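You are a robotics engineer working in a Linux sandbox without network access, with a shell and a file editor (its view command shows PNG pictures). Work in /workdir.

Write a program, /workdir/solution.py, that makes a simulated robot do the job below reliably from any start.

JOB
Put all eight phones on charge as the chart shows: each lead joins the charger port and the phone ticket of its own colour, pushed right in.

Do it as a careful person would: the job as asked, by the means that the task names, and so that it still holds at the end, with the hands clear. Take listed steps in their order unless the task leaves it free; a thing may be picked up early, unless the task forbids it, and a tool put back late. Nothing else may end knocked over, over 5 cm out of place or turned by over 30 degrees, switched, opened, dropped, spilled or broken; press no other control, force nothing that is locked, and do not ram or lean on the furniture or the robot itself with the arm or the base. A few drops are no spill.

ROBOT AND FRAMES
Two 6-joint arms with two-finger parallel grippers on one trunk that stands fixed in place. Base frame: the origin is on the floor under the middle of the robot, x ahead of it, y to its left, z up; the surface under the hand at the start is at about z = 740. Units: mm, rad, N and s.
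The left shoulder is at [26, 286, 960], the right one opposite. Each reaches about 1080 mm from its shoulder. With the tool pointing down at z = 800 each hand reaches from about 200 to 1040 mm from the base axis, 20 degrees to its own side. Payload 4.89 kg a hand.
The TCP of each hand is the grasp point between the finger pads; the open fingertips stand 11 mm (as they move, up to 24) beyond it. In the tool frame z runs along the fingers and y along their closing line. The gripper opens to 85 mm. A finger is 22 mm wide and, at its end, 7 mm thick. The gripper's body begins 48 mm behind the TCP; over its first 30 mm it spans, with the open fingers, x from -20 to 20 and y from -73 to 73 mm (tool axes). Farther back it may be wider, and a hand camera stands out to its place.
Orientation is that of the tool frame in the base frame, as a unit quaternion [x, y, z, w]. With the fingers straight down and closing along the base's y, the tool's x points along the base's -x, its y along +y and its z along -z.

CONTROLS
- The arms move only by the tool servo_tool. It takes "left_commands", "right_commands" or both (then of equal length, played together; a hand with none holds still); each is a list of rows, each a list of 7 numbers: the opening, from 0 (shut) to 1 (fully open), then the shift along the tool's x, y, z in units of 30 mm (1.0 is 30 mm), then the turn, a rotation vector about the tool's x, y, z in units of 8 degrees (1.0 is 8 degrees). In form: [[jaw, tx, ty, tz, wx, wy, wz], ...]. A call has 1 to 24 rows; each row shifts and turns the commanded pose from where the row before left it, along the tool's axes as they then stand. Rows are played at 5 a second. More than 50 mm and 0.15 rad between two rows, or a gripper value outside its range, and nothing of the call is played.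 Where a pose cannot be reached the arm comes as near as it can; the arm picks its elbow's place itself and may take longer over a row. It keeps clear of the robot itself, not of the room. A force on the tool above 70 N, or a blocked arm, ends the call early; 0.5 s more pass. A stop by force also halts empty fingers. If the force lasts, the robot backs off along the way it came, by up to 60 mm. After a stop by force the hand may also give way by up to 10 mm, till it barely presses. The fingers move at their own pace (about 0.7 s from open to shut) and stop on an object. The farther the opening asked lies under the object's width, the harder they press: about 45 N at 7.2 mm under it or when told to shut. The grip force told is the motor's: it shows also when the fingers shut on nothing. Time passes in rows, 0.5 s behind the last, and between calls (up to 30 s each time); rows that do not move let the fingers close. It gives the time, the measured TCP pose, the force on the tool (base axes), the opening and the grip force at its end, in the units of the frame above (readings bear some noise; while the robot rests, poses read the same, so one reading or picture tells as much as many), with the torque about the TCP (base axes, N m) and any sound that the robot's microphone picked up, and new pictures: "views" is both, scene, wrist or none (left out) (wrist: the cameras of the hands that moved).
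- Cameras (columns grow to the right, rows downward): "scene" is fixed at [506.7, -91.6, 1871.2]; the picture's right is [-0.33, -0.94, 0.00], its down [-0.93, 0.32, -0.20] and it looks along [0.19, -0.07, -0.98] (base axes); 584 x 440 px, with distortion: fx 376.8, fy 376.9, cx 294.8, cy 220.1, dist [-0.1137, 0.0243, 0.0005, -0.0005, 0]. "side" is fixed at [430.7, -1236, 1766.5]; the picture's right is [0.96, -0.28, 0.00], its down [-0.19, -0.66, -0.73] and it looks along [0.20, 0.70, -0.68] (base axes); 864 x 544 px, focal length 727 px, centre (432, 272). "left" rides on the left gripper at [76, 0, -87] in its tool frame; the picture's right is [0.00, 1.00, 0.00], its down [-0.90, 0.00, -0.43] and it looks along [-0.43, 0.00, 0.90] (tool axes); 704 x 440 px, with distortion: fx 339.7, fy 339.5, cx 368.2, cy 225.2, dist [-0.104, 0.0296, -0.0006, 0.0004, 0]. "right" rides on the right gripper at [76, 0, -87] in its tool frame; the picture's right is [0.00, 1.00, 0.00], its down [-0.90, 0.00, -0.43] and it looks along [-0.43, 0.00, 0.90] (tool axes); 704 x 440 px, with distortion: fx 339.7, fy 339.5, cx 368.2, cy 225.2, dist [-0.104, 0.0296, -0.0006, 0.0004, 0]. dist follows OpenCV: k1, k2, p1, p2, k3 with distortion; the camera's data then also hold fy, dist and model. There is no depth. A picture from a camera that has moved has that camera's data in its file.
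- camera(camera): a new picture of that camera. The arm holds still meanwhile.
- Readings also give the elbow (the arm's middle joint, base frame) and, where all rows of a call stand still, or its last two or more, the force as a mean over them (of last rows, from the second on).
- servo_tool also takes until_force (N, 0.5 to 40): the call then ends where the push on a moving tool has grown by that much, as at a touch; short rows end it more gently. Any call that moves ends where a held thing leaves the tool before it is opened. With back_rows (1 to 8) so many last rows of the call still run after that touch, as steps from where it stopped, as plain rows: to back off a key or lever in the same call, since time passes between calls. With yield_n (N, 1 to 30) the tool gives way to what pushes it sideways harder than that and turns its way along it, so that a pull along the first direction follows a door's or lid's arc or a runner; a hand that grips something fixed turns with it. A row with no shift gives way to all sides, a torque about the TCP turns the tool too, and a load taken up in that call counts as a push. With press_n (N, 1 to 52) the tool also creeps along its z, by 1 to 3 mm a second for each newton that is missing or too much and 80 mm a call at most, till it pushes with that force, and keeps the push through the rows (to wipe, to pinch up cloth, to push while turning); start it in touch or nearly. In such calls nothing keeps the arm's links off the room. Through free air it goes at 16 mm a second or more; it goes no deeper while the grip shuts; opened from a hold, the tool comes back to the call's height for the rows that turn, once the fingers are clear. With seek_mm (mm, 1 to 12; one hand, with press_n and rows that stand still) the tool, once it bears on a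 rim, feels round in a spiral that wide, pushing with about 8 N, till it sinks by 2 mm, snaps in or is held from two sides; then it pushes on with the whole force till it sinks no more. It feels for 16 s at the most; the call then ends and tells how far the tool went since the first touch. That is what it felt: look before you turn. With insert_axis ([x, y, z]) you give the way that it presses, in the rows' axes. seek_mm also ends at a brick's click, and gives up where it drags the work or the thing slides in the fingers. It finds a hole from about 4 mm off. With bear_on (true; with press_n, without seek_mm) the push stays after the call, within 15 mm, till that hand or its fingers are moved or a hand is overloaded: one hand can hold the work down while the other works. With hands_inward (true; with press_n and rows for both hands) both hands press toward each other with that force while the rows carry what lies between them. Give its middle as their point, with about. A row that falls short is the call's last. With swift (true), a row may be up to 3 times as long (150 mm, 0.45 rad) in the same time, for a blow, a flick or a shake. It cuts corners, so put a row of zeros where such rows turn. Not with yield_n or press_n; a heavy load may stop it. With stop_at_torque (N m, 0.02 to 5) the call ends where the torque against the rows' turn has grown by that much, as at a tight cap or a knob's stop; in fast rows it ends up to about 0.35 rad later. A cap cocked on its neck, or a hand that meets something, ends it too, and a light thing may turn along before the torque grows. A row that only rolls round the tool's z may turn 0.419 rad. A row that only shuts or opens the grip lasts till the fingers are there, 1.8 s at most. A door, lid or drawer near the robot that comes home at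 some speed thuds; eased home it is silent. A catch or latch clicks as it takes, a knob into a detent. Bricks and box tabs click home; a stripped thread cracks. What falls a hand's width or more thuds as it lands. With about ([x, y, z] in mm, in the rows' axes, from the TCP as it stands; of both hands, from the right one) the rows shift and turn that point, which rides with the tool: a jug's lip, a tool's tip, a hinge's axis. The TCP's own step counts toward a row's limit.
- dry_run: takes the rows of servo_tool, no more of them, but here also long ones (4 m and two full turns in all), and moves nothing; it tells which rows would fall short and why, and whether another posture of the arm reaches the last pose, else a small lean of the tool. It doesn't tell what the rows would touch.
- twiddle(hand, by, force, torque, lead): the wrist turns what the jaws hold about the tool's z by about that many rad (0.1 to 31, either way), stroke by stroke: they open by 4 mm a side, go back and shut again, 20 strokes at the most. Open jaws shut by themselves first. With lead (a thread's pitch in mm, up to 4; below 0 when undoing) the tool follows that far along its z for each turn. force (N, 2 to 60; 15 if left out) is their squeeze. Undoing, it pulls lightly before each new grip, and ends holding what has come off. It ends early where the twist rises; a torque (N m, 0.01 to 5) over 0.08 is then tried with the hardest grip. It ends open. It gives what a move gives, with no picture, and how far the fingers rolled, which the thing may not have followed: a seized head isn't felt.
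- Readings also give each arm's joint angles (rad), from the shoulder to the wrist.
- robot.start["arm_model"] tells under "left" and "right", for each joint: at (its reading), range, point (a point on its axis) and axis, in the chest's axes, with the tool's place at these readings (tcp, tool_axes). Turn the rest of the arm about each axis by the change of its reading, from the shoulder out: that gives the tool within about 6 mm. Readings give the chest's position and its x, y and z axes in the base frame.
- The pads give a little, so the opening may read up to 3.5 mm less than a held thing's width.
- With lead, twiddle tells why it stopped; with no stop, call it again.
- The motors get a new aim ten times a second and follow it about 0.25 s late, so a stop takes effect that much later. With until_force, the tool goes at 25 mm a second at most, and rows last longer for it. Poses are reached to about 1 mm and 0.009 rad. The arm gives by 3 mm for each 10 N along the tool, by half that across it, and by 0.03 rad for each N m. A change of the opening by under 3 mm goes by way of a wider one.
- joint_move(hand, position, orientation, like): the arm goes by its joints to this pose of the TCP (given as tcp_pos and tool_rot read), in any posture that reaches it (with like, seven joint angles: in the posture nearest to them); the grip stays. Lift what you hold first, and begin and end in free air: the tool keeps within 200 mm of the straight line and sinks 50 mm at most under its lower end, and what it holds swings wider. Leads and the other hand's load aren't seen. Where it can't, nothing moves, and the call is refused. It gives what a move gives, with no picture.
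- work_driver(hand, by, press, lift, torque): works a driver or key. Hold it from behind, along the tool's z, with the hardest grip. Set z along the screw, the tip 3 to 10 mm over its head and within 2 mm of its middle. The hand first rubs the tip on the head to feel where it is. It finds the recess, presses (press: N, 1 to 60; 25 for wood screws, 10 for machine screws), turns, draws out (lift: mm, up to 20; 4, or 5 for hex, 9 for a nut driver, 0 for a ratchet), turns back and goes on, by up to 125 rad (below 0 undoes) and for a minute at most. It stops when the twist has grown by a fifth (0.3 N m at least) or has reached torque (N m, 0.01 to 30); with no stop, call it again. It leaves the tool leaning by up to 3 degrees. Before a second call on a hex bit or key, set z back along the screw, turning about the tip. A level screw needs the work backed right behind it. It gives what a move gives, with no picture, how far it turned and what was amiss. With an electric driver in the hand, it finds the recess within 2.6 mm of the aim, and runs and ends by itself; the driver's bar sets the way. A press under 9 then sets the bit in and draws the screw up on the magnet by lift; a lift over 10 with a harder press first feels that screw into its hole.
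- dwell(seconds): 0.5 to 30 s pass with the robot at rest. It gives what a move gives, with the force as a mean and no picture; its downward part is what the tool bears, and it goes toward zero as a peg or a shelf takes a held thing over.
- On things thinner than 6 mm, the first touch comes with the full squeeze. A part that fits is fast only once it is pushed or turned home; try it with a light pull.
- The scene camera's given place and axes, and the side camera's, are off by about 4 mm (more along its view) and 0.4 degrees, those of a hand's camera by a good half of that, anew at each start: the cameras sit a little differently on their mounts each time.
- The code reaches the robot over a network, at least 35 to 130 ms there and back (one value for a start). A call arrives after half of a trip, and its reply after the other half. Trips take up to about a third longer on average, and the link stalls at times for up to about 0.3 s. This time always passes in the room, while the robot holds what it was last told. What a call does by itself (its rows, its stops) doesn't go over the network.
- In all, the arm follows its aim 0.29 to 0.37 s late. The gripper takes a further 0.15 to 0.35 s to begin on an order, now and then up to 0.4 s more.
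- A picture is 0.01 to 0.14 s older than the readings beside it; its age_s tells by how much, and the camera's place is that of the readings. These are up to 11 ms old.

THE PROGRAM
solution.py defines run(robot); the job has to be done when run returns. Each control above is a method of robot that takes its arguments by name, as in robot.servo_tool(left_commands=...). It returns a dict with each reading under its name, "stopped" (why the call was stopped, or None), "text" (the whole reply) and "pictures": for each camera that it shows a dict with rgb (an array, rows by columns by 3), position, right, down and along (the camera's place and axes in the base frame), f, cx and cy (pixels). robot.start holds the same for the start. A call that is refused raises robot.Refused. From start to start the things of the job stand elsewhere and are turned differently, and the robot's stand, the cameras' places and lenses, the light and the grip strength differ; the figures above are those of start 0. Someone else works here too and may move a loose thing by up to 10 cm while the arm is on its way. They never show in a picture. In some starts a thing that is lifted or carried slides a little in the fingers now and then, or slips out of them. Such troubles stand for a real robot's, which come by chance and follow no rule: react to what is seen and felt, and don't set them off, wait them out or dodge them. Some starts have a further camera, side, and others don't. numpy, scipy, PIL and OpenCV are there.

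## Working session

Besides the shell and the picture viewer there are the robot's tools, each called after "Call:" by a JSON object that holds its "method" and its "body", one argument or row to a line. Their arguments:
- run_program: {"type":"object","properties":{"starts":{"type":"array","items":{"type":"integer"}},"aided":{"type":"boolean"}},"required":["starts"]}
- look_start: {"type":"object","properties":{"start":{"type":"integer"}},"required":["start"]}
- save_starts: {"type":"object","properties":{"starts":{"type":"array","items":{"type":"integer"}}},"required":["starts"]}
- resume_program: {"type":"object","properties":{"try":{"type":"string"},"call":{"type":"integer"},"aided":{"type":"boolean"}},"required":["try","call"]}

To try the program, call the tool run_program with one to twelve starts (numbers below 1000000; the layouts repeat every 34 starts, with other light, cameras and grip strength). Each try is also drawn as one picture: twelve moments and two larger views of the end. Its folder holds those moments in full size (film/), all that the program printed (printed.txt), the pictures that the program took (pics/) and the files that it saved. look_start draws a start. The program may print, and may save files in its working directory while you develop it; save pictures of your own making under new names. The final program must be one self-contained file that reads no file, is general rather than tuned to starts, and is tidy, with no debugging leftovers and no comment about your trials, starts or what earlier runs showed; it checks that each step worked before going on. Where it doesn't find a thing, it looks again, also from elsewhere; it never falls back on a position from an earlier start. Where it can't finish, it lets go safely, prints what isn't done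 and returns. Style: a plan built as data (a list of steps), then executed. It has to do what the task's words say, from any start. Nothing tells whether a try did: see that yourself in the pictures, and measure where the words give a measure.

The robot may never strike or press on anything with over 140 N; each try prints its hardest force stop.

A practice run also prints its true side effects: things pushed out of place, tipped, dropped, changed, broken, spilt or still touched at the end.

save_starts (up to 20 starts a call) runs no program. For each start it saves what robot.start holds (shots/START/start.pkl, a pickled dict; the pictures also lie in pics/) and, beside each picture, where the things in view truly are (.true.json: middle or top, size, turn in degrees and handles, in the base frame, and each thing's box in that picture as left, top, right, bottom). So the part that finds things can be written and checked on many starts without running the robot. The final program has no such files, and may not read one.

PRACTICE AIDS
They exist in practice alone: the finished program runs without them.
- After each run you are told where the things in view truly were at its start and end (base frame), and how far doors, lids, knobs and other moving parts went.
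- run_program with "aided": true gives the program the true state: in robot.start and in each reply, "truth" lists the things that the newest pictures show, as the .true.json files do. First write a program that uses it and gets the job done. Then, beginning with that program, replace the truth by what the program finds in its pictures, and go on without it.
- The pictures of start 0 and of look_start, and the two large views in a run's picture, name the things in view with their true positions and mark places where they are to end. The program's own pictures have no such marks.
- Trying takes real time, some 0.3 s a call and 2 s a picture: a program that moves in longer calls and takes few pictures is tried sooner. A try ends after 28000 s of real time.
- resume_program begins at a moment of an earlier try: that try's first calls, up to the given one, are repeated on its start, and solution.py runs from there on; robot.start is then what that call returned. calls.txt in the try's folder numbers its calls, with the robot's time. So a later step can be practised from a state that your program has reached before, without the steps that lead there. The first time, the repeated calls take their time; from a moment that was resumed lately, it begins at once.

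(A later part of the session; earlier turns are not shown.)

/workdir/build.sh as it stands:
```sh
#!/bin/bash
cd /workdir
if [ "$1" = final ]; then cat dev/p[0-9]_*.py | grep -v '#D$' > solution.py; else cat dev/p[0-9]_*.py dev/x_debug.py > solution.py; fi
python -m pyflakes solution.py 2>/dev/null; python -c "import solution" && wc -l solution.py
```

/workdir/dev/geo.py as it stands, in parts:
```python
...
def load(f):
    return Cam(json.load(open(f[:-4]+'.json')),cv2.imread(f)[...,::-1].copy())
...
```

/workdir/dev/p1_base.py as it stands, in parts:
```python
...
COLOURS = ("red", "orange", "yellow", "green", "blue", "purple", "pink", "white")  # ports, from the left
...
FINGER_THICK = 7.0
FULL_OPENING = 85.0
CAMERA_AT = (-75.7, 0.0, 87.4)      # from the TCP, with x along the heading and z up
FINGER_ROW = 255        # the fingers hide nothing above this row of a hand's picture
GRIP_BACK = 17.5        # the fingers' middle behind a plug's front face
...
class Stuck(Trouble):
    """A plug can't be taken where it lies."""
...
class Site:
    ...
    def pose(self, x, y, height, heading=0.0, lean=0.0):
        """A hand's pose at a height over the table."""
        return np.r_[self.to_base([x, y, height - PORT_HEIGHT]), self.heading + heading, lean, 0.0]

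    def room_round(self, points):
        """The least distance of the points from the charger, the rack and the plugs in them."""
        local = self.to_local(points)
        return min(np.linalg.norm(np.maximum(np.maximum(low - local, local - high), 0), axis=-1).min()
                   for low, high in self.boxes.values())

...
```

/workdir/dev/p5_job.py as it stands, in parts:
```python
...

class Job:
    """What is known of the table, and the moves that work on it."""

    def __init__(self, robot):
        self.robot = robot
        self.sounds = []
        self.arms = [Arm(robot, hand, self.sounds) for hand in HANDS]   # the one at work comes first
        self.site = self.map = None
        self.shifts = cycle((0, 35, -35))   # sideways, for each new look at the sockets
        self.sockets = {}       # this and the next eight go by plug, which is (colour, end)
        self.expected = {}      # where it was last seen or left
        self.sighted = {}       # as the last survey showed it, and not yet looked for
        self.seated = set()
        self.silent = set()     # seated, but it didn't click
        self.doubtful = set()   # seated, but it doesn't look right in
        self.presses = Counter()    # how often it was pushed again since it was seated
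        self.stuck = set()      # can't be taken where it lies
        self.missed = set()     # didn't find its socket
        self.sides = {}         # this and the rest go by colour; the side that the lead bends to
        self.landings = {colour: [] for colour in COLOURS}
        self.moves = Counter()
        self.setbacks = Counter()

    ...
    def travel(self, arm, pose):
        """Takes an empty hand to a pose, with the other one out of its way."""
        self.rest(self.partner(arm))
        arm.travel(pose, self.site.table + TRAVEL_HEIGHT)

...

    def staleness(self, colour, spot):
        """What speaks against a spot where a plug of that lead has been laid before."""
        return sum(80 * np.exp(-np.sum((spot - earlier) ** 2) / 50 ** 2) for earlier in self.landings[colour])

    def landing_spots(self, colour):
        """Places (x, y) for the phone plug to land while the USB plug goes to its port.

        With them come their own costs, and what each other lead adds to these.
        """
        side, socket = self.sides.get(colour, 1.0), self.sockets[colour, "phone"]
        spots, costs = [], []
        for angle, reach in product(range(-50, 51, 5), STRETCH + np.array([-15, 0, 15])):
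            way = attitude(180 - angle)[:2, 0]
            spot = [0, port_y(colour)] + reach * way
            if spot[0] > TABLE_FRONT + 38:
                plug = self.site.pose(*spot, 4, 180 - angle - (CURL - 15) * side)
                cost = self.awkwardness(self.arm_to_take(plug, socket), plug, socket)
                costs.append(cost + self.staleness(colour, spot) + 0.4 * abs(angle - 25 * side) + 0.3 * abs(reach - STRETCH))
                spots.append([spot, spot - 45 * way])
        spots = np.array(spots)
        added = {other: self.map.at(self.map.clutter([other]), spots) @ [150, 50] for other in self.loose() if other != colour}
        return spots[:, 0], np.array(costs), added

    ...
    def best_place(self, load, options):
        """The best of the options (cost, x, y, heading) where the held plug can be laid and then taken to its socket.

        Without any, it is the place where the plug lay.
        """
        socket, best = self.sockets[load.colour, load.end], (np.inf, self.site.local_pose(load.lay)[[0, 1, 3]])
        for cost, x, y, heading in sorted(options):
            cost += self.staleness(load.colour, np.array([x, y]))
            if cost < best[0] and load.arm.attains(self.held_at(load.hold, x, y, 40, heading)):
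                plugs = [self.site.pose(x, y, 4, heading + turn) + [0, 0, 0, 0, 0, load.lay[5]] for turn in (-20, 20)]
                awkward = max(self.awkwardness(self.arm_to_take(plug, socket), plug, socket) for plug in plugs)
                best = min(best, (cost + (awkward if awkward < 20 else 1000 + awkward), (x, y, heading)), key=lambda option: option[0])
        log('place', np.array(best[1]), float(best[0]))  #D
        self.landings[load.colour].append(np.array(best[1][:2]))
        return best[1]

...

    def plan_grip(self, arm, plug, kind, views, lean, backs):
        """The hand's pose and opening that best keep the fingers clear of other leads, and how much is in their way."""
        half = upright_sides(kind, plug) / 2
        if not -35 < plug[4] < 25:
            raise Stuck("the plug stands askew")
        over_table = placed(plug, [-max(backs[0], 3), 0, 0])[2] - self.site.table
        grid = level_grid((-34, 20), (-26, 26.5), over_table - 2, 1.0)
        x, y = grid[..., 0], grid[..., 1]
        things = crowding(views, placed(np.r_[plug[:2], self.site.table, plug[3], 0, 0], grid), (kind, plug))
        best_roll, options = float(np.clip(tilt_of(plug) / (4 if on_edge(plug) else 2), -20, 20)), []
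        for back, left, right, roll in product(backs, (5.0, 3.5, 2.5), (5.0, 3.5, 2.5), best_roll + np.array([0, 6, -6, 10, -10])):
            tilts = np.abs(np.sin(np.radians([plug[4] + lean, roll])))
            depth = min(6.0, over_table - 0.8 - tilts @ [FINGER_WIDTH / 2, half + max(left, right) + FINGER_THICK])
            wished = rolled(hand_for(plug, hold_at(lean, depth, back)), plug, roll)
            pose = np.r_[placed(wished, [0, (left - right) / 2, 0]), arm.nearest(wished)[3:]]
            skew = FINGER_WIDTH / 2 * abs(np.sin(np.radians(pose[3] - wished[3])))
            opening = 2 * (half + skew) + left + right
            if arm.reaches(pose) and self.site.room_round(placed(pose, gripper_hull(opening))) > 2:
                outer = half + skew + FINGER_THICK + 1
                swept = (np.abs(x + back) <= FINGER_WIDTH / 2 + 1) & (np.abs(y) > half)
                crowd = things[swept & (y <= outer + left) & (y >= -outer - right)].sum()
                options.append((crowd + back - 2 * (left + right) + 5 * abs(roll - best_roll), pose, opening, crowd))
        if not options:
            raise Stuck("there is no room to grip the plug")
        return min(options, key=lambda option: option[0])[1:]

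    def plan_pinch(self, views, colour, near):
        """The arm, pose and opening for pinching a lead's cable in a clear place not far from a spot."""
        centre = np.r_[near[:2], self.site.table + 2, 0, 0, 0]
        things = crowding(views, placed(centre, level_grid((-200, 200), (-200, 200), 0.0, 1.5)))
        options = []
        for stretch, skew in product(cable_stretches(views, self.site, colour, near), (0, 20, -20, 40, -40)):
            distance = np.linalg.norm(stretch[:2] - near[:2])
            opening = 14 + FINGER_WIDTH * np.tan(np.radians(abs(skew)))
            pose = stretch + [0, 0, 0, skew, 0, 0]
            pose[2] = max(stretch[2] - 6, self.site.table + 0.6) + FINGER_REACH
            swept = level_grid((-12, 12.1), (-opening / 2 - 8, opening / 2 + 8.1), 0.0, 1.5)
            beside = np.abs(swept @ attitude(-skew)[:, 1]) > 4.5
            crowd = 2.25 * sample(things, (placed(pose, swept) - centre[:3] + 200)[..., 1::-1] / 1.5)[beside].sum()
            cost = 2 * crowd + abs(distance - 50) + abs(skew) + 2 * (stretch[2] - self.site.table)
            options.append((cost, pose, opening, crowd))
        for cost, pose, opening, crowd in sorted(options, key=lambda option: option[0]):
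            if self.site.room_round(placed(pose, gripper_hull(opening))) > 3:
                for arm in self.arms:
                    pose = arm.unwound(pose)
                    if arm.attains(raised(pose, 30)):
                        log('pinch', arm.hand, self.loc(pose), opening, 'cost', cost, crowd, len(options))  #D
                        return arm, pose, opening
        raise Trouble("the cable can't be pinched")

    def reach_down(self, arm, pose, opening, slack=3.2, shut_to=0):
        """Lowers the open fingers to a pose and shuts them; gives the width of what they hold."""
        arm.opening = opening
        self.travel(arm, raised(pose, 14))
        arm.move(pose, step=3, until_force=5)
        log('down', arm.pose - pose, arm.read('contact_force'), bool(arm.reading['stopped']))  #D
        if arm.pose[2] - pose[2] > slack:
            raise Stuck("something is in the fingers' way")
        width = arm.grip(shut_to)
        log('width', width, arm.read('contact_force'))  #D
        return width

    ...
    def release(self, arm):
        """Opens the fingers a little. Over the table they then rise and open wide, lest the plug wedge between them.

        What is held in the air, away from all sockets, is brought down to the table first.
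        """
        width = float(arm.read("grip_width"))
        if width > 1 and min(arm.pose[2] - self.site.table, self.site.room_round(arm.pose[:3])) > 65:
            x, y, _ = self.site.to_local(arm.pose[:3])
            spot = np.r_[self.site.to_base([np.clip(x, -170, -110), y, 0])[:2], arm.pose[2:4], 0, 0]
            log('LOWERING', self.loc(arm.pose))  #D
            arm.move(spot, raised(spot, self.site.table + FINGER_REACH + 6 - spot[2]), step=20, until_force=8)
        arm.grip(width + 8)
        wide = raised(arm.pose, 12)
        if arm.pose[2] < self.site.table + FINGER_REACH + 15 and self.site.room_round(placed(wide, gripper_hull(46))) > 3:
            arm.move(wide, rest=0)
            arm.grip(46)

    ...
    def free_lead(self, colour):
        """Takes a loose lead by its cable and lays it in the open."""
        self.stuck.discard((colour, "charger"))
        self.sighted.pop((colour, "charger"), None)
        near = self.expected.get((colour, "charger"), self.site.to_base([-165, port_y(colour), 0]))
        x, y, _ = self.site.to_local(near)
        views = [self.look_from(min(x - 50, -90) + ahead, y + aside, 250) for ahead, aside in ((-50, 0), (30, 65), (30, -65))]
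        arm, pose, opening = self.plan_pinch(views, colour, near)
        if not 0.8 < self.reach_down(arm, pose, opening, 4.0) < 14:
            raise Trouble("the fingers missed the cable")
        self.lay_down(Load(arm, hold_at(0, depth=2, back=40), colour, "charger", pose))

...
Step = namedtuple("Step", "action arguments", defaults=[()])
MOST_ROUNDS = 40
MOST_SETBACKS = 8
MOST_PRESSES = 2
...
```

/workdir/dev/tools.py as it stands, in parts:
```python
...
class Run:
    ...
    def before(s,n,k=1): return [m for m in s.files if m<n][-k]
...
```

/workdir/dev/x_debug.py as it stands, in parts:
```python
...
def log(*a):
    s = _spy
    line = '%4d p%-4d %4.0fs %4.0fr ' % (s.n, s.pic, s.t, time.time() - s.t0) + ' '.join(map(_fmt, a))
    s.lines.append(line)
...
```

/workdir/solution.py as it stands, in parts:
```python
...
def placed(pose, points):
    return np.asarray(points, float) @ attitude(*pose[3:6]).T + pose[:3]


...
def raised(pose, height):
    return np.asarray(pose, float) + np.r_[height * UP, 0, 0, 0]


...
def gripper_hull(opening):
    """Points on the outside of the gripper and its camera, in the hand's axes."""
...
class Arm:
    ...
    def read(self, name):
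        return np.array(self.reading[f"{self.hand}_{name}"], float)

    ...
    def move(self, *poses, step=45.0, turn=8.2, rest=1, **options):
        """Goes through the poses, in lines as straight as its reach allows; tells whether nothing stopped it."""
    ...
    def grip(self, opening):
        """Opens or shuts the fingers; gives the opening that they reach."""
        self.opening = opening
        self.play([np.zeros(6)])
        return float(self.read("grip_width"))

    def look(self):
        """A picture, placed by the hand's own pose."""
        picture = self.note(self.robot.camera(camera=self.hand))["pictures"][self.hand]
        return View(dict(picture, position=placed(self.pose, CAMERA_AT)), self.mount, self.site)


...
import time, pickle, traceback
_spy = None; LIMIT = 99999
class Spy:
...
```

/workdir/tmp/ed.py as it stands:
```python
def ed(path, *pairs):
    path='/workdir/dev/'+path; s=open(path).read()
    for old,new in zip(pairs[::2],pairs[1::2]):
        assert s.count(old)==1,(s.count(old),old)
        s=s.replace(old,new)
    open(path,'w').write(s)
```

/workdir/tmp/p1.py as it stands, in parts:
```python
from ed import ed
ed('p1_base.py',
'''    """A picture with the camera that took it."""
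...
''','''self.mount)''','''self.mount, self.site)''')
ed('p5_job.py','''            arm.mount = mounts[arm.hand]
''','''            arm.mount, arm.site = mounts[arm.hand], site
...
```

View /workdir/runs/029_start264/film.png

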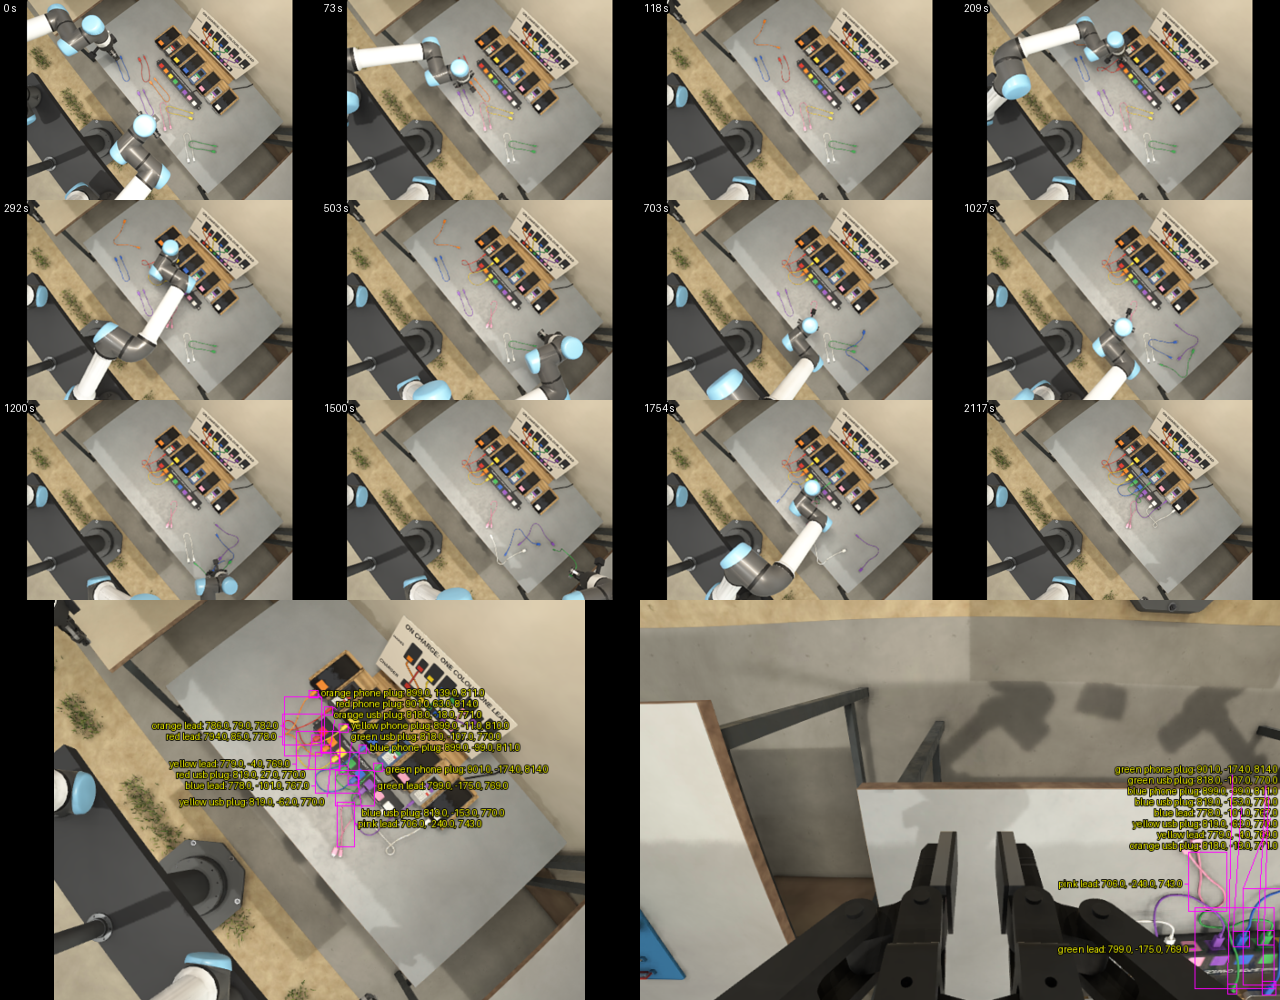

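```bash
cd /workdir && for f in runs/02[03679]_*/log.txt; do grep -A3 " pinch " $f | cut -c24-120 | tr '\n' '|' | sed "s/--|/\n/g; s/||/|/g" | sed "s#^#${f:5:3}/${f:14:3} #" | sed 's/| *pinch/\n        pinch/g'; [ -n "$(grep ' pinch ' $f)" ] && echo; done | cut -c1-230
```

```text
020/86/ pinch right [-91.5 -381.7 24.3 -63.2 0.0 0.0] 14.00 cost 68.12 0.84 575|down [-1.0 0.4 1.2 -0.1 0.1 0.3] [-0.1 0.5 -0.9] False|width 2.40 [0.1 -0.7 0.4]|place [45.0 -530.0 -45.0] 11.52|
020/88/ pinch right [-116.3 -13.2 24.3 122.2 0.0 0.0] 14.00 cost 105.31 2.28 190|down [-0.4 -0.5 0.6 0.2 -0.4 -0.1] [0.6 -0.9 2.8] False|width 3.40 [-0.4 -0.9 1.9]|place [-155.0 490.0 75.0] 33.39|
020/90/ pinch right [-103.5 29.6 24.3 -62.7 0.0 0.0] 14.00 cost 69.24 2.10 370|down [-0.9 0.5 0.4 0.2 -0.3 0.1] [0.4 -0.9 3.7] False|width 2.60 [-0.4 -0.3 4.2]|place [5.0 -590.0 -105.0] 23.78|
020/91/ pinch right [-87.8 -338.4 24.3 65.5 0.0 0.0] 14.00 cost 24.63 2.32 620|down [0.2 -1.0 0.4 0.4 -0.3 -0.1] [0.2 -0.5 -0.7] False|width 2.90 [0.3 0.6 0.2]|place [-35.0 -390.0 45.0] 8.85|
023/115 pinch right [-248.2 58.7 24.3 -58.2 0.0 0.0] 14.00 cost 17.66 1.67 520|down [-1.1 -1.2 0.0 0.1 -0.1 0.1] [-0.7 0.7 -0.7] False|width 2.80 [1.2 0.5 0.5]|place [-235.0 570.0 105.0] 19.56
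        pinch right [-268.4 -414.9 24.3 -56.2 0.0 0.0] 14.00 cost 15.10 2.08 670|down [0.7 1.6 -0.5 -0.1 0.1 -0.1] [-0.3 0.9 0.4] True|width 2.40 [-0.7 0.1 0.2]|place [25.0 -370.0 0.0] 10.22|
023/116 pinch left [-156.5 57.2 24.3 126.3 0.0 0.0] 14.00 cost 57.15 1.04 420|down [0.2 -1.1 0.3 -0.2 0.4 -0.2] [-0.1 0.4 0.5] False|width 2.00 [-0.7 -0.4 -1.4]|place [-175.0 330.0 -105.0] 26.35|
023/128 pinch right [-135.0 -80.4 24.3 -121.9 0.0 0.0] 14.00 cost 79.58 1.53 190|down [0.0 -0.9 0.6 0.2 -0.0 0.0] [0.4 -0.8 0.6] True|width 2.80 [-0.9 0.0 -0.3]|place [45.0 -390.0 45.0] 16.18|
023/130 pinch left [-241.3 515.7 24.7 60.6 0.0 0.0] 14.00 cost 28.24 4.97 355|down [-0.3 0.5 -0.1 0.2 0.1 -0.1] [0.1 -0.5 1.3] True|width 2.20 [-0.4 -0.4 1.0]|place [-235.0 570.0 105.0] 13.60
        pinch left [-240.9 515.1 25.5 61.0 0.0 0.0] 14.00 cost 32.97 5.80 350|down [0.7 -2.3 -0.0 0.2 0.1 -0.2] [0.4 0.4 0.5] False|width 1.90 [1.0 -0.4 0.3]|place [-235.0 570.0 105.0] 13.59
        pinch left [-237.2 508.5 27.7 66.6 0.0 0.0] 14.00 cost 44.38 6.37 355|down [-1.2 -0.9 1.3 -0.1 -0.3 0.2] [-1.2 0.0 -0.3] False|width 2.30 [0.1 0.1 0.2]|place [-235.0 570.0 105.0] 13.32|
023/131 pinch right [-226.4 -84.5 24.3 -60.4 0.0 0.0] 14.00 cost 19.13 0.26 655|down [1.0 -0.1 0.7 -0.2 -0.3 0.1] [0.2 0.2 0.0] False|width 2.90 [-0.3 0.1 0.5]|place [-235.0 -570.0 -120.0] 15.49
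        pinch right [-247.9 -304.2 24.3 -67.9 0.0 0.0] 14.00 cost 16.22 0.29 565|down [-0.3 1.3 1.3 0.0 0.3 0.4] [0.8 -0.3 0.2] False|width 2.80 [0.6 0.0 -0.2]|place [25.0 -370.0 0.0] 10.79|
026/181 pinch right [-237.1 -75.8 24.3 67.6 0.0 0.0] 14.00 cost 74.08 0.21 365|down [0.5 -1.0 0.1 0.2 -0.3 0.0] [0.3 -0.2 0.0] False|width 2.70 [0.0 0.0 -0.3]|place [-75.0 -390.0 15.0] 8.94
        pinch right [-132.6 -481.1 24.3 -117.9 0.0 0.0] 14.00 cost 17.94 0.31 260|down [0.3 1.3 -0.0 0.0 0.1 0.2] [-0.6 1.8 0.1] False|width 2.00 [-0.5 0.0 0.5]|place [-215.0 -490.0 -180.0] 11.40|
026/184 pinch left [-151.1 45.5 24.3 124.3 0.0 0.0] 14.00 cost 64.76 0.46 380|down [0.3 0.5 0.3 -0.0 0.1 -0.2] [-0.1 1.6 1.1] False|width 2.50 [-1.8 -0.3 2.2]|place [-155.0 370.0 -150.0] 19.86|
029/238 pinch right [-8.1 227.9 24.3 34.2 0.0 0.0] 14.00 cost 50.31 1.82 205|down [-0.2 0.5 2.6 0.1 -0.0 -0.1] [-0.2 1.8 -0.3] True|width 0.30 [-0.8 -0.3 0.3]|TROUBLE the fingers missed the cable
        pinch right [-10.0 228.3 24.3 29.1 0.0 0.0] 14.00 cost 46.92 0.33 300|down [0.3 0.4 1.9 0.0 0.2 -0.3] [-0.6 0.1 -0.6] True|width 0.00 [0.8 0.1 1.1]|TROUBLE the fingers missed the cable|
029/244 pinch right [-202.3 29.8 24.3 116.1 0.0 0.0] 14.00 cost 42.63 8.80 395|down [1.0 -0.3 3.3 0.0 -0.1 -0.1] [0.4 0.5 1.3] True|width 2.10 [-0.2 0.9 0.8]|place [-75.0 430.0 30.0] 67.83|
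029/246 pinch right [-38.3 -572.1 24.4 -17.4 0.0 0.0] 14.00 cost 15.48 0.21 575|down [0.5 -1.5 1.9 -0.3 0.3 0.1] [-0.7 0.6 -0.6] False|width 2.10 [-0.3 0.2 -0.4]|place [25.0 -370.0 30.0] 8.29|
029/253 pinch right [-144.0 -138.6 24.6 75.1 0.0 0.0] 14.00 cost 159.02 39.36 90|down [0.7 0.4 0.2 0.1 -0.1 0.2] [0.2 0.5 -0.4] False|width 2.10 [-0.1 -0.1 -0.2]|place [45.0 -470.0 60.0] 11.69|
029/256 pinch left [-140.4 -54.0 24.3 87.5 0.0 0.0] 14.00 cost 205.69 83.01 305|down [0.0 -0.5 2.8 -0.0 0.1 0.1] [0.9 0.6 1.4] True|width 2.00 [0.3 0.4 0.3]|place [-235.0 310.0 -135.0] 33.79|
029/258 pinch right [-103.1 -41.4 24.4 135.8 0.0 0.0] 14.00 cost 135.20 0.00 20|down [-0.3 -0.6 -0.1 -0.2 -0.1 -0.1] [-0.5 0.3 -0.1] False|width 2.40 [0.0 -0.5 0.0]|place [-115.0 510.0 30.0] 33.55
        pinch right [-171.2 277.0 24.3 91.8 0.0 0.0] 14.00 cost 19.82 2.25 415|down [-0.2 -1.2 1.4 -0.2 0.2 -0.2] [0.1 0.2 0.5] False|width 2.70 [0.1 -0.8 0.7]|place [-235.0 550.0 90.0] 12.42|
029/264 pinch right [-177.2 -147.2 24.3 -158.2 0.0 0.0] 14.00 cost 126.56 51.79 60|down [1.0 1.0 1.9 0.1 -0.2 -0.1] [0.0 1.6 1.6] True|width 0.50 [0.4 -0.1 1.7]|TROUBLE the fingers missed the cable
        pinch right [-178.3 -146.2 24.3 -155.2 0.0 0.0] 14.00 cost 198.33 86.68 70|down [0.1 0.8 2.1 -0.1 0.0 0.2] [-1.6 0.1 2.3] False|width 0.80 [0.7 -0.6 1.7]|TROUBLE the fingers missed the cable
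        pinch right [-184.9 -147.1 26.2 -157.7 0.0 0.0] 14.00 cost 256.94 109.61 90|down [0.1 -0.1 5.6 -0.1 0.2 0.2] [-0.1 -0.3 0.7] True|TROUBLE something is in the fingers' way|== survey_leads|
```

```bash
cd /workdir && for f in runs/02[679]_*/log.txt; do awk -v f=${f:5:3}/${f:14:3} '/ == /{st=$6" "$7" "$8} / sight /{s=$0; sub(/.*-> /,"",s)} / grip /{o=$(NF-1)" crowd "$NF} / pinch /{s="pinch";o=""} / down /{dz=$8} /in the fingers. way/{print f,$1,st,s,"open",o,"dz",dz}' $f; done
```

```text
026/181 245 plug_in purple charger [-219.0 37.5 4.0 96.1 -0.0 -0.0] 0.99 open 23.50 crowd 12.48 dz 8.2
027/220 39 set_aside green charger [-116.3 -462.3 4.0 -52.6 0.0 0.0] 0.96 open 23.50 crowd 27.17 dz 4.9
029/244 96 set_aside purple charger [-217.0 62.3 4.0 111.4 -0.0 0.0] 0.93 open 23.50 crowd 33.82 dz 8.5
029/244 157 set_aside purple charger [-217.3 62.5 4.0 111.6 0.0 0.0] 0.94 open 23.50 crowd 37.93 dz 8.7
029/244 340 plug_in purple charger [-216.8 62.2 4.0 115.8 -0.0 0.0] 0.95 open 24.50 crowd 0.79 dz 8.5
029/246 410 plug_in yellow charger [6.7 -589.4 4.0 -20.7 -0.0 -0.0] 0.71 open 26.00 crowd 0.00 dz 3.2
029/253 425 plug_in purple phone [-207.9 -179.3 4.5 -102.7 -0.0 -0.0] 0.98 open 19.00 crowd 0.00 dz 3.3
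029/256 67 set_aside purple charger [-184.2 77.7 4.0 98.3 -0.0 0.0] 0.95 open 23.50 crowd 1.94 dz 6.9
029/256 269 set_aside purple charger [-143.0 22.6 4.0 91.8 -0.0 -0.0] 0.98 open 23.50 crowd 39.77 dz 7.8
029/264 152 plug_in pink charger [-211.0 -162.4 4.0 -156.3 -0.0 -0.0] 0.89 open 23.50 crowd 39.89 dz 5.2
029/264 200 plug_in pink charger [-210.3 -161.0 4.0 -154.7 -0.0 -0.0] 0.91 open 23.50 crowd 54.89 dz 5.6
029/264 322 plug_in pink charger [-210.5 -161.3 4.0 -151.7 -0.0 -0.0] 0.91 open 23.50 crowd 83.39 dz 5.4
029/264 404 plug_in pink charger [-210.6 -161.1 4.0 -152.6 -0.0 -0.0] 0.95 open 23.50 crowd 80.36 dz 5.4
029/264 427 free_lead pink  pinch open  dz 5.6
029/264 448 plug_in pink charger [-209.4 -160.9 7.0 -152.6 7.2 2.6] 0.83 open 23.50 crowd 81.91 dz 4.1
```

```bash
cd /workdir && sed -n '/== plug_in orange charger/,$p' runs/029_start238/log.txt | grep -v -E "inspect|ready|order|survey" | cut -c1-5,22-150 | head -48; echo; for r in 244 256; do grep -B3 "in the fingers" runs/029_start$r/log.txt | cut -c1-5,22-150; done; grep -B6 -A2 "on nothing" runs/029_start258/log.txt | cut -c1-5,22-150; grep -h -B4 -A3 " sunk " runs/029_*/log.txt | cut -c1-5,22-150
```

```text
 218 r == plug_in orange charger
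 222 r sight right [27.4 264.2 4.0 66.6 0.4 1.3] 0.95 -> [27.0 266.0 4.0 66.8 0.0 -0.0] 0.97
 222 r grip right [18.0 250.9 26.5 66.8 0.0 -6.0] 26.00 0.01
 224 r down [-0.3 0.1 -0.5 0.2 0.0 0.2] [0.8 0.8 -0.1] False
 225 r width 16.60 [1.1 0.4 0.0]
 225 r taken 16.60 [1.1 0.4 0.0] [17.6 250.9 26.1 66.4 -0.0 -5.9]
 226 r FAILED the right hand was stopped in row 8 (right hand): the held thing left the tool; the commanded pose is now the measured o
 227 r TROUBLE the right hand was stopped in row 8 (right hand): the held thing left the tool; the commanded pose is now the measured 
 239 r == plug_in orange charger
 243 r sight right [38.5 296.8 4.0 63.1 -0.9 1.0] 0.94 -> [37.8 297.9 4.0 64.0 -0.0 0.0] 0.99
 243 r grip right [26.4 284.0 27.6 64.0 -0.0 -10.0] 26.00 0.00
 245 r down [0.3 -0.4 1.3 -0.3 -0.1 0.1] [0.5 0.1 0.1] False
 246 r width 0.00 [-0.4 0.2 4.2]
 246 r taken 0.00 [-0.4 0.2 4.2] [26.4 284.0 31.1 63.7 -0.0 -9.8]
 248 r TROUBLE the fingers shut on nothing
 260 r == plug_in green charger
 264 r sight right [7.6 -492.3 4.0 -50.5 0.1 0.7] 0.92 -> [6.9 -491.2 4.0 -50.2 0.0 0.0] 0.97
 264 r grip right [-4.3 -477.8 24.5 -50.2 0.0 0.0] 26.00 0.00
 266 r down [0.1 -0.0 -0.3 0.3 0.0 -0.1] [0.0 0.1 -0.5] False
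 267 r width 16.20 [-0.3 -0.4 0.1]
 267 r taken 16.20 [-0.3 -0.4 0.1] [-4.2 -477.8 24.2 -49.9 0.0 -0.1]
 270 r landing [-220.2 125.2] 0.00 side 1.00 aside -9.00
 273 r hold [17.4 -0.0 -20.2] 0.05 seen [0.1 -0.2 -1.1] [0.4 -6.2 0.1] 0.60
 280 r enter [4.2 0.5 -0.2 0.0] [-7.2 3.4 0.3] False
 281 r push -1.20 [-21.5 2.0 5.3] ['snap'] False
 283 r == plug_in green phone
 289 r sight right [-202.4 120.4 4.5 97.7 -0.0 -1.8] 0.95 -> [-202.3 121.0 4.5 97.8 0.0 0.0] 0.93
 289 r grip right [-199.9 103.7 24.5 97.8 0.0 0.0] 19.00 0.00
 291 r down [-0.2 -0.4 -0.2 0.4 -0.2 -0.1] [0.2 0.0 0.7] False
 292 r width 8.90 [0.6 -0.5 0.1]
 292 r taken 8.90 [0.6 -0.5 0.1] [-200.1 103.4 24.4 98.2 -0.2 -0.1]
 295 r hold [17.8 -0.0 -19.8] -0.25 seen [1.5 -0.6 -1.0] [0.2 0.2 -0.0] 0.70
 300 r enter [6.5 -0.1 -0.2 0.0] [-2.7 1.4 0.0] False
 301 r push -0.49 [-18.7 0.5 3.8] ['snap'] False
 303 r == plug_in white charger
 307 r sight right [-102.9 -440.8 4.0 -60.6 0.8 2.0] 0.86 -> [-102.9 -440.3 4.0 -59.8 -0.0 0.0] 0.67
 307 r rival [-105.0 -442.0 3.3 -65.1 -0.0 -0.0] 0.47
 307 r grip right [-111.7 -425.2 24.5 -59.8 -0.0 0.0] 26.00 0.00
 309 r down [-0.7 0.4 0.5 0.1 0.1 -0.1] [-0.5 0.3 -0.2] False
 310 r width 15.80 [0.4 -0.6 -0.3]
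 310 r taken 15.80 [0.4 -0.6 -0.3] [-112.3 -424.8 24.9 -59.7 0.1 -0.1]
 313 r landing [-220.2 -54.8] 0.00 side 1.00 aside 0.00
 316 r hold [18.1 0.0 -20.9] 0.06 seen [0.8 -0.5 -1.1] [0.2 3.2 0.0] 0.35
 321 r enter [4.1 0.8 -0.3 0.0] [-6.8 1.6 -1.7] False
 322 r push -1.04 [-23.0 1.3 2.5] ['snap'] False
 324 r == plug_in white phone
 330 r sight right [-210.2 -40.7 3.2 100.3 0.1 -1.9] 0.64 -> [-210.2 -39.6 3.2 100.4 0.0 0.0] 0.85
 330 r grip right [-207.0 -56.9 24.5 100.4 0.0 0.0] 22.00 0.00

  93 r sight left [-217.7 62.0 4.0 111.0 -0.0 -0.2] 0.92 -> [-217.0 62.3 4.0 111.4 -0.0 0.0] 0.93
  93 r grip left [-211.8 45.6 24.5 111.4 -0.0 0.0] 23.50 33.82
  95 r down [1.0 -0.9 8.5 -0.1 -0.1 0.1] [0.7 0.2 1.1] True
  96 r TROUBLE something is in the fingers' way
--
 154 r sight right [-218.5 63.4 4.0 111.4 -0.1 -0.3] 0.95 -> [-217.3 62.5 4.0 111.6 0.0 0.0] 0.94
 154 r grip right [-212.1 45.7 24.5 111.6 0.0 0.0] 23.50 37.93
 156 r down [-0.1 -0.4 8.7 0.0 0.1 -0.1] [0.0 0.9 0.2] True
 157 r TROUBLE something is in the fingers' way
--
 237 r taken 16.10 [-0.2 -0.7 0.5] [33.3 576.9 27.1 36.8 -0.0 -2.3]
 240 r landing [-243.0 112.5] 11.01 side -1.00 aside 0.00
 243 r hold [17.3 0.0 -22.5] 11.82 seen [-1.2 -1.4 0.7] [0.1 9.8 0.1] 0.61
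 243 r FAILED the plug slid in the fingers
 244 r place [45.0 390.0 -60.0] 9.38
 252 r TROUBLE the plug slid in the fingers
--
 337 r sight left [-216.8 61.4 4.0 115.4 0.2 0.1] 0.96 -> [-216.8 62.2 4.0 115.8 -0.0 0.0] 0.95
 337 r grip left [-209.9 46.1 24.5 115.8 -0.0 0.0] 24.50 0.79
 339 r down [1.3 -1.2 8.5 -0.1 0.1 -0.1] [0.7 -0.3 1.6] True
 340 r TROUBLE something is in the fingers' way
  64 r sight right [-183.6 76.5 4.0 98.1 -0.4 -0.2] 0.97 -> [-184.2 77.7 4.0 98.3 -0.0 0.0] 0.95
  64 r grip right [-182.9 60.2 24.5 98.3 -0.0 0.0] 23.50 1.94
  66 r down [2.4 -1.1 6.9 0.1 -0.1 -0.1] [-0.9 0.6 1.8] True
  67 r TROUBLE something is in the fingers' way
--
 266 r sight right [-142.4 22.6 4.0 93.2 -0.1 0.8] 0.95 -> [-143.0 22.6 4.0 91.8 -0.0 -0.0] 0.98
 266 r grip right [-143.7 5.1 24.5 91.8 -0.0 -0.0] 23.50 39.77
 268 r down [-1.2 -0.2 7.8 -0.0 0.1 -0.2] [0.8 0.5 2.0] True
 269 r TROUBLE something is in the fingers' way
 442 r sight left [-107.4 509.3 5.0 -135.5 0.1 84.8] 0.82 -> [-120.1 517.8 10.2 -142.8 5.7 91.3] 0.75
 442 r rival [-120.5 517.4 12.5 -142.8 11.2 0.0] 0.71
 442 r grip left [-124.3 516.3 28.4 -142.8 5.7 0.3] 15.50 18.50
 444 r down [0.2 0.7 0.7 0.0 0.1 0.0] [1.1 -0.5 0.7] False
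 445 r width 0.00 [0.3 -0.3 -0.5]
 445 r taken 0.00 [0.3 -0.3 -0.5] [-124.1 517.1 29.1 -142.7 5.8 0.3]
 449 r TROUBLE the fingers shut on nothing
 449 r == survey_leads
 462 r survey red:-118.028,356.099,-16.390,0.907,-1.000 purple:-67.249,550.431,-141.358,0.849,-1.000
 477 r rival [48.9 291.9 3.3 50.7 -0.0 -0.0] 0.39
 477 r grip right [29.8 280.0 29.4 56.8 3.3 -14.9] 26.00 0.00
 479 r down [0.1 -0.7 -0.7 0.3 0.0 -0.4] [0.8 0.6 -0.3] False
 480 r width 18.60 [0.1 0.5 0.5]
 481 r sunk [-0.1 0.3 -2.4 -0.3 0.2 0.3] [-1.0 -0.4 0.9] False
 484 r unrolled [15.9] [7.2] [33.5 278.0 29.4 56.4 3.4 -0.7]
 485 r pressed [15.9] [7.1] [-4.2 -0.2 1.1] [34.2 278.5 25.8 56.3 4.5 -2.1]
 486 r taken 15.90 [-3.0 -0.3 2.9] [34.1 278.6 25.9 56.3 4.3 -2.0]
--
 590 r rival [-152.1 -376.3 4.5 81.2 -0.0 0.0] 0.43
 590 r grip right [-155.9 -393.7 26.7 73.5 -0.0 -6.7] 26.00 0.39
 592 r down [-0.8 -0.5 0.8 -0.2 0.0 0.2] [0.2 -0.1 -0.5] False
 593 r width 18.70 [-0.3 0.1 -0.2]
 594 r sunk [-0.8 -0.7 -1.2 -0.2 0.0 0.2] [0.7 1.1 1.3] False
 597 r unrolled [16.7] [7.9] [-154.7 -394.5 25.9 72.9 0.1 -0.1]
 598 r pressed [16.0] [6.4] [-0.5 1.3 3.6] [-154.9 -394.5 24.1 72.9 -0.0 0.0]
 599 r taken 16.00 [0.6 -0.4 3.1] [-154.0 -394.2 24.1 72.9 -0.0 0.0]
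--
 415 r sight right [-208.9 -35.2 3.2 100.5 0.3 -2.5] 0.74 -> [-209.1 -35.2 4.9 100.5 -4.7 28.8] 0.76
 415 r grip right [-200.4 -51.3 28.3 99.3 -0.1 14.3] 22.00 0.00
 417 r down [-1.1 -0.0 -0.1 -0.2 -0.2 0.2] [-0.6 0.6 0.2] False
 418 r width 14.80 [-0.1 0.2 0.9]
 419 r sunk [-0.1 0.3 -1.7 0.3 -0.1 -0.4] [0.2 0.6 1.7] False
 422 r unrolled [11.8] [5.8] [-204.9 -52.0 26.6 100.6 0.0 0.2]
 423 r pressed [11.8] [5.7] [-0.1 0.1 1.7] [-204.5 -52.0 24.5 100.6 0.0 0.3]
 424 r taken 11.80 [-0.4 -0.1 -0.1] [-204.6 -52.0 24.5 100.6 0.0 0.3]
```

```bash
cd /workdir && python - <<'EOF'
import re,glob,numpy as np
rows=[]
for f in glob.glob('runs/02[679]_*/log.txt'):
    for l in open(f):
        m=re.search(r' down \[(.*?)\] \[(.*?)\] (\w+)',l)
        if m: rows.append(np.r_[np.array(m[1].split(),float)[:3],float(m[2].split()[2]),m[3]=='True'])
r=np.array(rows)
for s in(0,1):
    q=r[r[:,4]==s]; print(s,len(q),np.histogram(q[:,2],[-5,-2,-1,0,1,1.5,2,2.5,3,3.5,4.5,10])[0], 'lateral',np.percentile(np.hypot(q[:,0],q[:,1]),[50,90,99]).round(1))
q=r[(r[:,4]==0)&(r[:,2]>1.4)]; print(np.round(q[:,2:4],1).tolist())
EOF
grep -E "== (set_aside|plug_in|free|land|press)" runs/029_start242/log.txt | awk '{printf "%s %s %s; ", $6,$7,$8}'; echo; grep -E "inspect orange" runs/029_start240/log.txt | cut -c1-5,22-150; python tmp/e35.py 029
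```

```text
0 535 [  1  22 174 224  58  31  16   6   3   0   0] lateral [1.  2.1 3.4]
1 49 [ 0  2 19  7  0  3  1  3  1  1 12] lateral [1.1 2.4 2.9]
[[2.4, 0.3], [1.9, -0.7], [2.0, 0.4], [2.6, -0.1], [3.2, 3.0], [1.7, -0.2], [2.0, 0.9], [1.7, 0.0], [1.6, -0.9], [1.7, 0.2], [1.6, 0.3], [2.4, -0.7], [1.5, 0.0], [2.8, -1.0], [1.5, -0.1], [3.2, -0.4], [1.9, -0.6], [2.0, -0.3], [2.1, 2.3], [1.9, 3.4], [2.0, 0.2], [1.7, -0.1], [1.5, 0.6], [1.9, -0.2], [1.7, -0.2], [2.0, -0.1], [1.8, 0.7], [1.9, 0.5], [1.9, 0.2], [2.0, -0.5], [1.6, 0.1], [1.6, -0.3], [2.0, 0.3], [1.8, -0.2], [2.3, 0.5], [1.5, 0.5], [2.1, 3.3], [1.6, 0.1], [2.5, -0.7], [3.3, 0.4], [1.6, 0.5], [2.3, 0.0], [2.4, -0.2], [1.8, -0.2], [1.6, -0.4], [1.8, -0.8], [1.5, 0.3], [2.7, 0.5], [1.9, 1.1], [2.8, 0.3], [2.4, 0.5], [1.6, 0.5], [1.7, 0.1], [2.5, 0.5], [2.1, 0.4], [1.9, 0.5]]
set_aside purple charger; set_aside white charger; set_aside green charger; set_aside pink charger; set_aside white charger; set_aside blue charger; set_aside red charger; set_aside yellow charger; plug_in orange charger; plug_in orange phone; plug_in green charger; plug_in green phone; plug_in red charger; plug_in red phone; plug_in white charger; plug_in white phone; plug_in pink charger; plug_in pink phone; plug_in blue charger; plug_in blue phone; plug_in yellow charger; plug_in yellow phone; plug_in purple charger; plug_in purple phone; 
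 514 r inspect orange flat -0.48 0.99 1.00 0.13
 514 r inspect orange usb 1.07 0.70 1.00 2.36
usb 96 first try 84 snap in enter 0 2nd push 0
  entered stopped False 51 [3.1 3.6 4.1 4.8 5. ]
  entered stopped True 45 [2.8 2.9 4.1 4.9 6.3]
  seen x [-1.4  -0.4   1.15  2.5   3.5 ] corr with gap 0.2 gap [-2.1 -1.5 -0.3  0.7  1.9]
     029/238 pur [ 1.1 -1.3] -8 0.72 1.9! 4.0(9) | -0.8S
     029/238 ora [ 2.5 -0.2] -2 0.85 2.6! 2.5! 2.9! | 1.9S
     029/242 red [ 1.4 -2. ] -3 0.84 0.6! 4.2(7) | -0.7S
     029/242 pur [ 2.2 -0.6] 2 0.71 2.6! 3.1! | 1.6S
     029/244 gre [ 1.5 -1.4] -3 0.69 0.1! 0.2! 3.9(9) | 0.1S
     029/244 whi [-0.9 -0.3] 1 0.52 0.3! 4.0(9) | -0.3S
     029/244 ora [ 1.6 -1.3] 2 0.94 0.3! 0.3! 4.1! | 0.1S
     029/246 pin [ 0.8 -0.3] 0 0.7 -1.0! 3.4(9) | 0.3S
     029/253 whi [0.4 0.2] 1 0.54 2.7! 4.9! | -0.3S
     029/253 red [ 1.3 -0.7] -1 0.9 0.4! 4.1! | -0.5S
     029/256 ora [ 1.  -1.7] 0 0.77 2.6! 3.9(8) | -0.4S
     029/256 pur [ 3.5 -3. ] 3 0.91 -1.0! 2.8! | 0.6S
flat 59 first try 58 snap in enter 1 2nd push 0
  entered stopped False 39 [2.8 3.1 4.2 5.1 6. ]
  entered stopped True 19 [3.4 3.4 4.3 4.7 4.9]
  seen x [-1.5   -0.655  0.45   1.8    2.   ] corr with gap 0.12 gap [-3.1 -2.3 -0.8  0.1  0.5]
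     029/255 whi [ 1.2 -0.5] 0 0.42 1.0! 3.4! | -0.7S
round 36 first try 35 snap in enter 0 2nd push 0
  entered stopped False 35 [5.  5.4 6.6 7.8 8. ]
  entered stopped True 1 [3. 3. 3. 3. 3.]
  seen x [-0.4 -0.2  0.5  1.4  1.5] corr with gap 0.38 gap [-1.9 -1.7 -0.5  0.2  0.9]
     029/247 gre [-0.1 -0.9] 0 0.7 2.2! 6.9(2) | -0.8S
```

```bash
cd /workdir && rm -rf old/dev_v7b && cp -r dev old/dev_v8 && cat > tmp/ed53.py <<'EOF'
from ed import ed
ed('p1_base.py',
'''FULL_OPENING = 85.0
''','''FULL_OPENING = 85.0
WIDE_OPENING = 46.0     # no plug can wedge between fingers this far apart
''')
ed('p5_job.py',
'''    def reach_down(self, arm, pose, opening, slack=3.2, shut_to=0):
        """Lowers the open fingers to a pose and shuts them; gives the width of what they hold."""
        arm.opening = opening
        self.travel(arm, raised(pose, 14))
        arm.move(pose, step=3, until_force=5)
        log('down', arm.pose - pose, arm.read('contact_force'), bool(arm.reading['stopped']))  #D
        if arm.pose[2] - pose[2] > slack:
            raise Stuck("something is in the fingers' way")
''','''    def descend(self, arm, pose, opening):
        """Lowers the open fingers to a pose, in stages that take out the arm's error; gives how far short they stop."""
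        arm.opening = opening
        self.travel(arm, raised(pose, 18))
        for height in (10, 0, 0):
            if np.abs(arm.pose - pose)[:3].max() > 1.2:
                arm.move(raised(pose, height), step=3, until_force=5)
                log('stage', height, arm.pose - raised(pose, height), arm.read('contact_force'), bool(arm.reading['stopped']))  #D
        log('down', arm.pose - pose, arm.read('contact_force'), bool(arm.reading['stopped']))  #D
        return arm.pose[2] - pose[2]

    def brush_aside(self, arm):
        """Spreads the fingers on what they have come down on, to draw it out of their way."""
        pressing = raised(arm.pose, -2)
        if self.room_for(pressing, WIDE_OPENING) > 3:
            arm.look()  #D
            arm.move(pressing, rest=0)
            log('BRUSH', arm.pose - pressing, arm.read('contact_force'))  #D
            arm.grip(WIDE_OPENING)
            arm.move(raised(pressing, 15), rest=0)
            arm.look()  #D

    def reach_down(self, arm, pose, opening, slack=3.2, shut_to=0):
        """Brings the open fingers to a pose and shuts them; gives the width of what they hold."""
        if self.descend(arm, pose, opening) > slack:
            self.brush_aside(arm)
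            if self.descend(arm, pose, opening) > slack:
                raise Stuck("something is in the fingers' way")
''',
'self.site.room_round(placed(pose, gripper_hull(opening))) > 2','self.room_for(pose, opening) > 2',
'''            if self.site.room_round(placed(pose, gripper_hull(opening))) > 3:''','''            if self.room_for(pose, opening) > 8:''',
'''self.site.room_round(placed(wide, gripper_hull(46))) > 3:
            arm.move(wide, rest=0)
            arm.grip(46)''','''self.room_for(wide, WIDE_OPENING) > 3:
            arm.move(wide, rest=0)
            arm.grip(WIDE_OPENING)''',
'''    def plan_grip(self''','''    def room_for(self, pose, opening):
        """How far the gripper is from the charger, the rack and the seated plugs at that pose."""
        return self.site.room_round(placed(pose, gripper_hull(opening)))

    def plan_grip(self''',
'''    def staleness(self, colour, spot):
        """What speaks against a spot where a plug of that lead has been laid before."""
        return sum(80 * np.exp(-np.sum((spot - earlier) ** 2) / 50 ** 2) for earlier in self.landings[colour])

''','',
'''

class Job:''','''

def staleness(spot, tried):
    """What speaks against a spot near those that have been tried before."""
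    return sum(80 * np.exp(-np.sum((spot - earlier) ** 2) / 50 ** 2) for earlier in tried)


class Job:''',
'self.staleness(colour, spot)','staleness(spot, self.landings[colour])',
'self.staleness(load.colour, np.array([x, y]))','staleness(np.array([x, y]), self.landings[load.colour])',
'''        self.landings = {colour: [] for colour in COLOURS}
''','''        self.landings = {colour: [] for colour in COLOURS}
        self.pinches = {colour: [] for colour in COLOURS}
''',
'''            options.append((cost, pose, opening, crowd))
''','''            options.append((cost + 3 * staleness(pose[:2], self.pinches[colour]), pose, opening, crowd))
''',
'''        arm, pose, opening = self.plan_pinch(views, colour, near)
''','''        arm, pose, opening = self.plan_pinch(views, colour, near)
        self.pinches[colour].append(pose[:2])
''',
'''MOST_ROUNDS = 40
MOST_SETBACKS = 8''','''MOST_ROUNDS = 50
MOST_SETBACKS = 12''')
EOF
(cd tmp && python ed53.py) && ./build.sh && sed -i 's/LIMIT = 99999/LIMIT = 215/' solution.py; grep -n "staleness\|gripper_hull" dev/p5_job.py
```

```text
1883 solution.py
20:def staleness(spot, tried):
279:                costs.append(cost + staleness(spot, self.landings[colour]) + 0.4 * abs(angle - 25 * side) + 0.3 * abs(reach - STRETCH))
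332:            cost += staleness(np.array([x, y]), self.landings[load.colour])
384:        return self.site.room_round(placed(pose, gripper_hull(opening)))
426:            options.append((cost + 3 * staleness(pose[:2], self.pinches[colour]), pose, opening, crowd))
```

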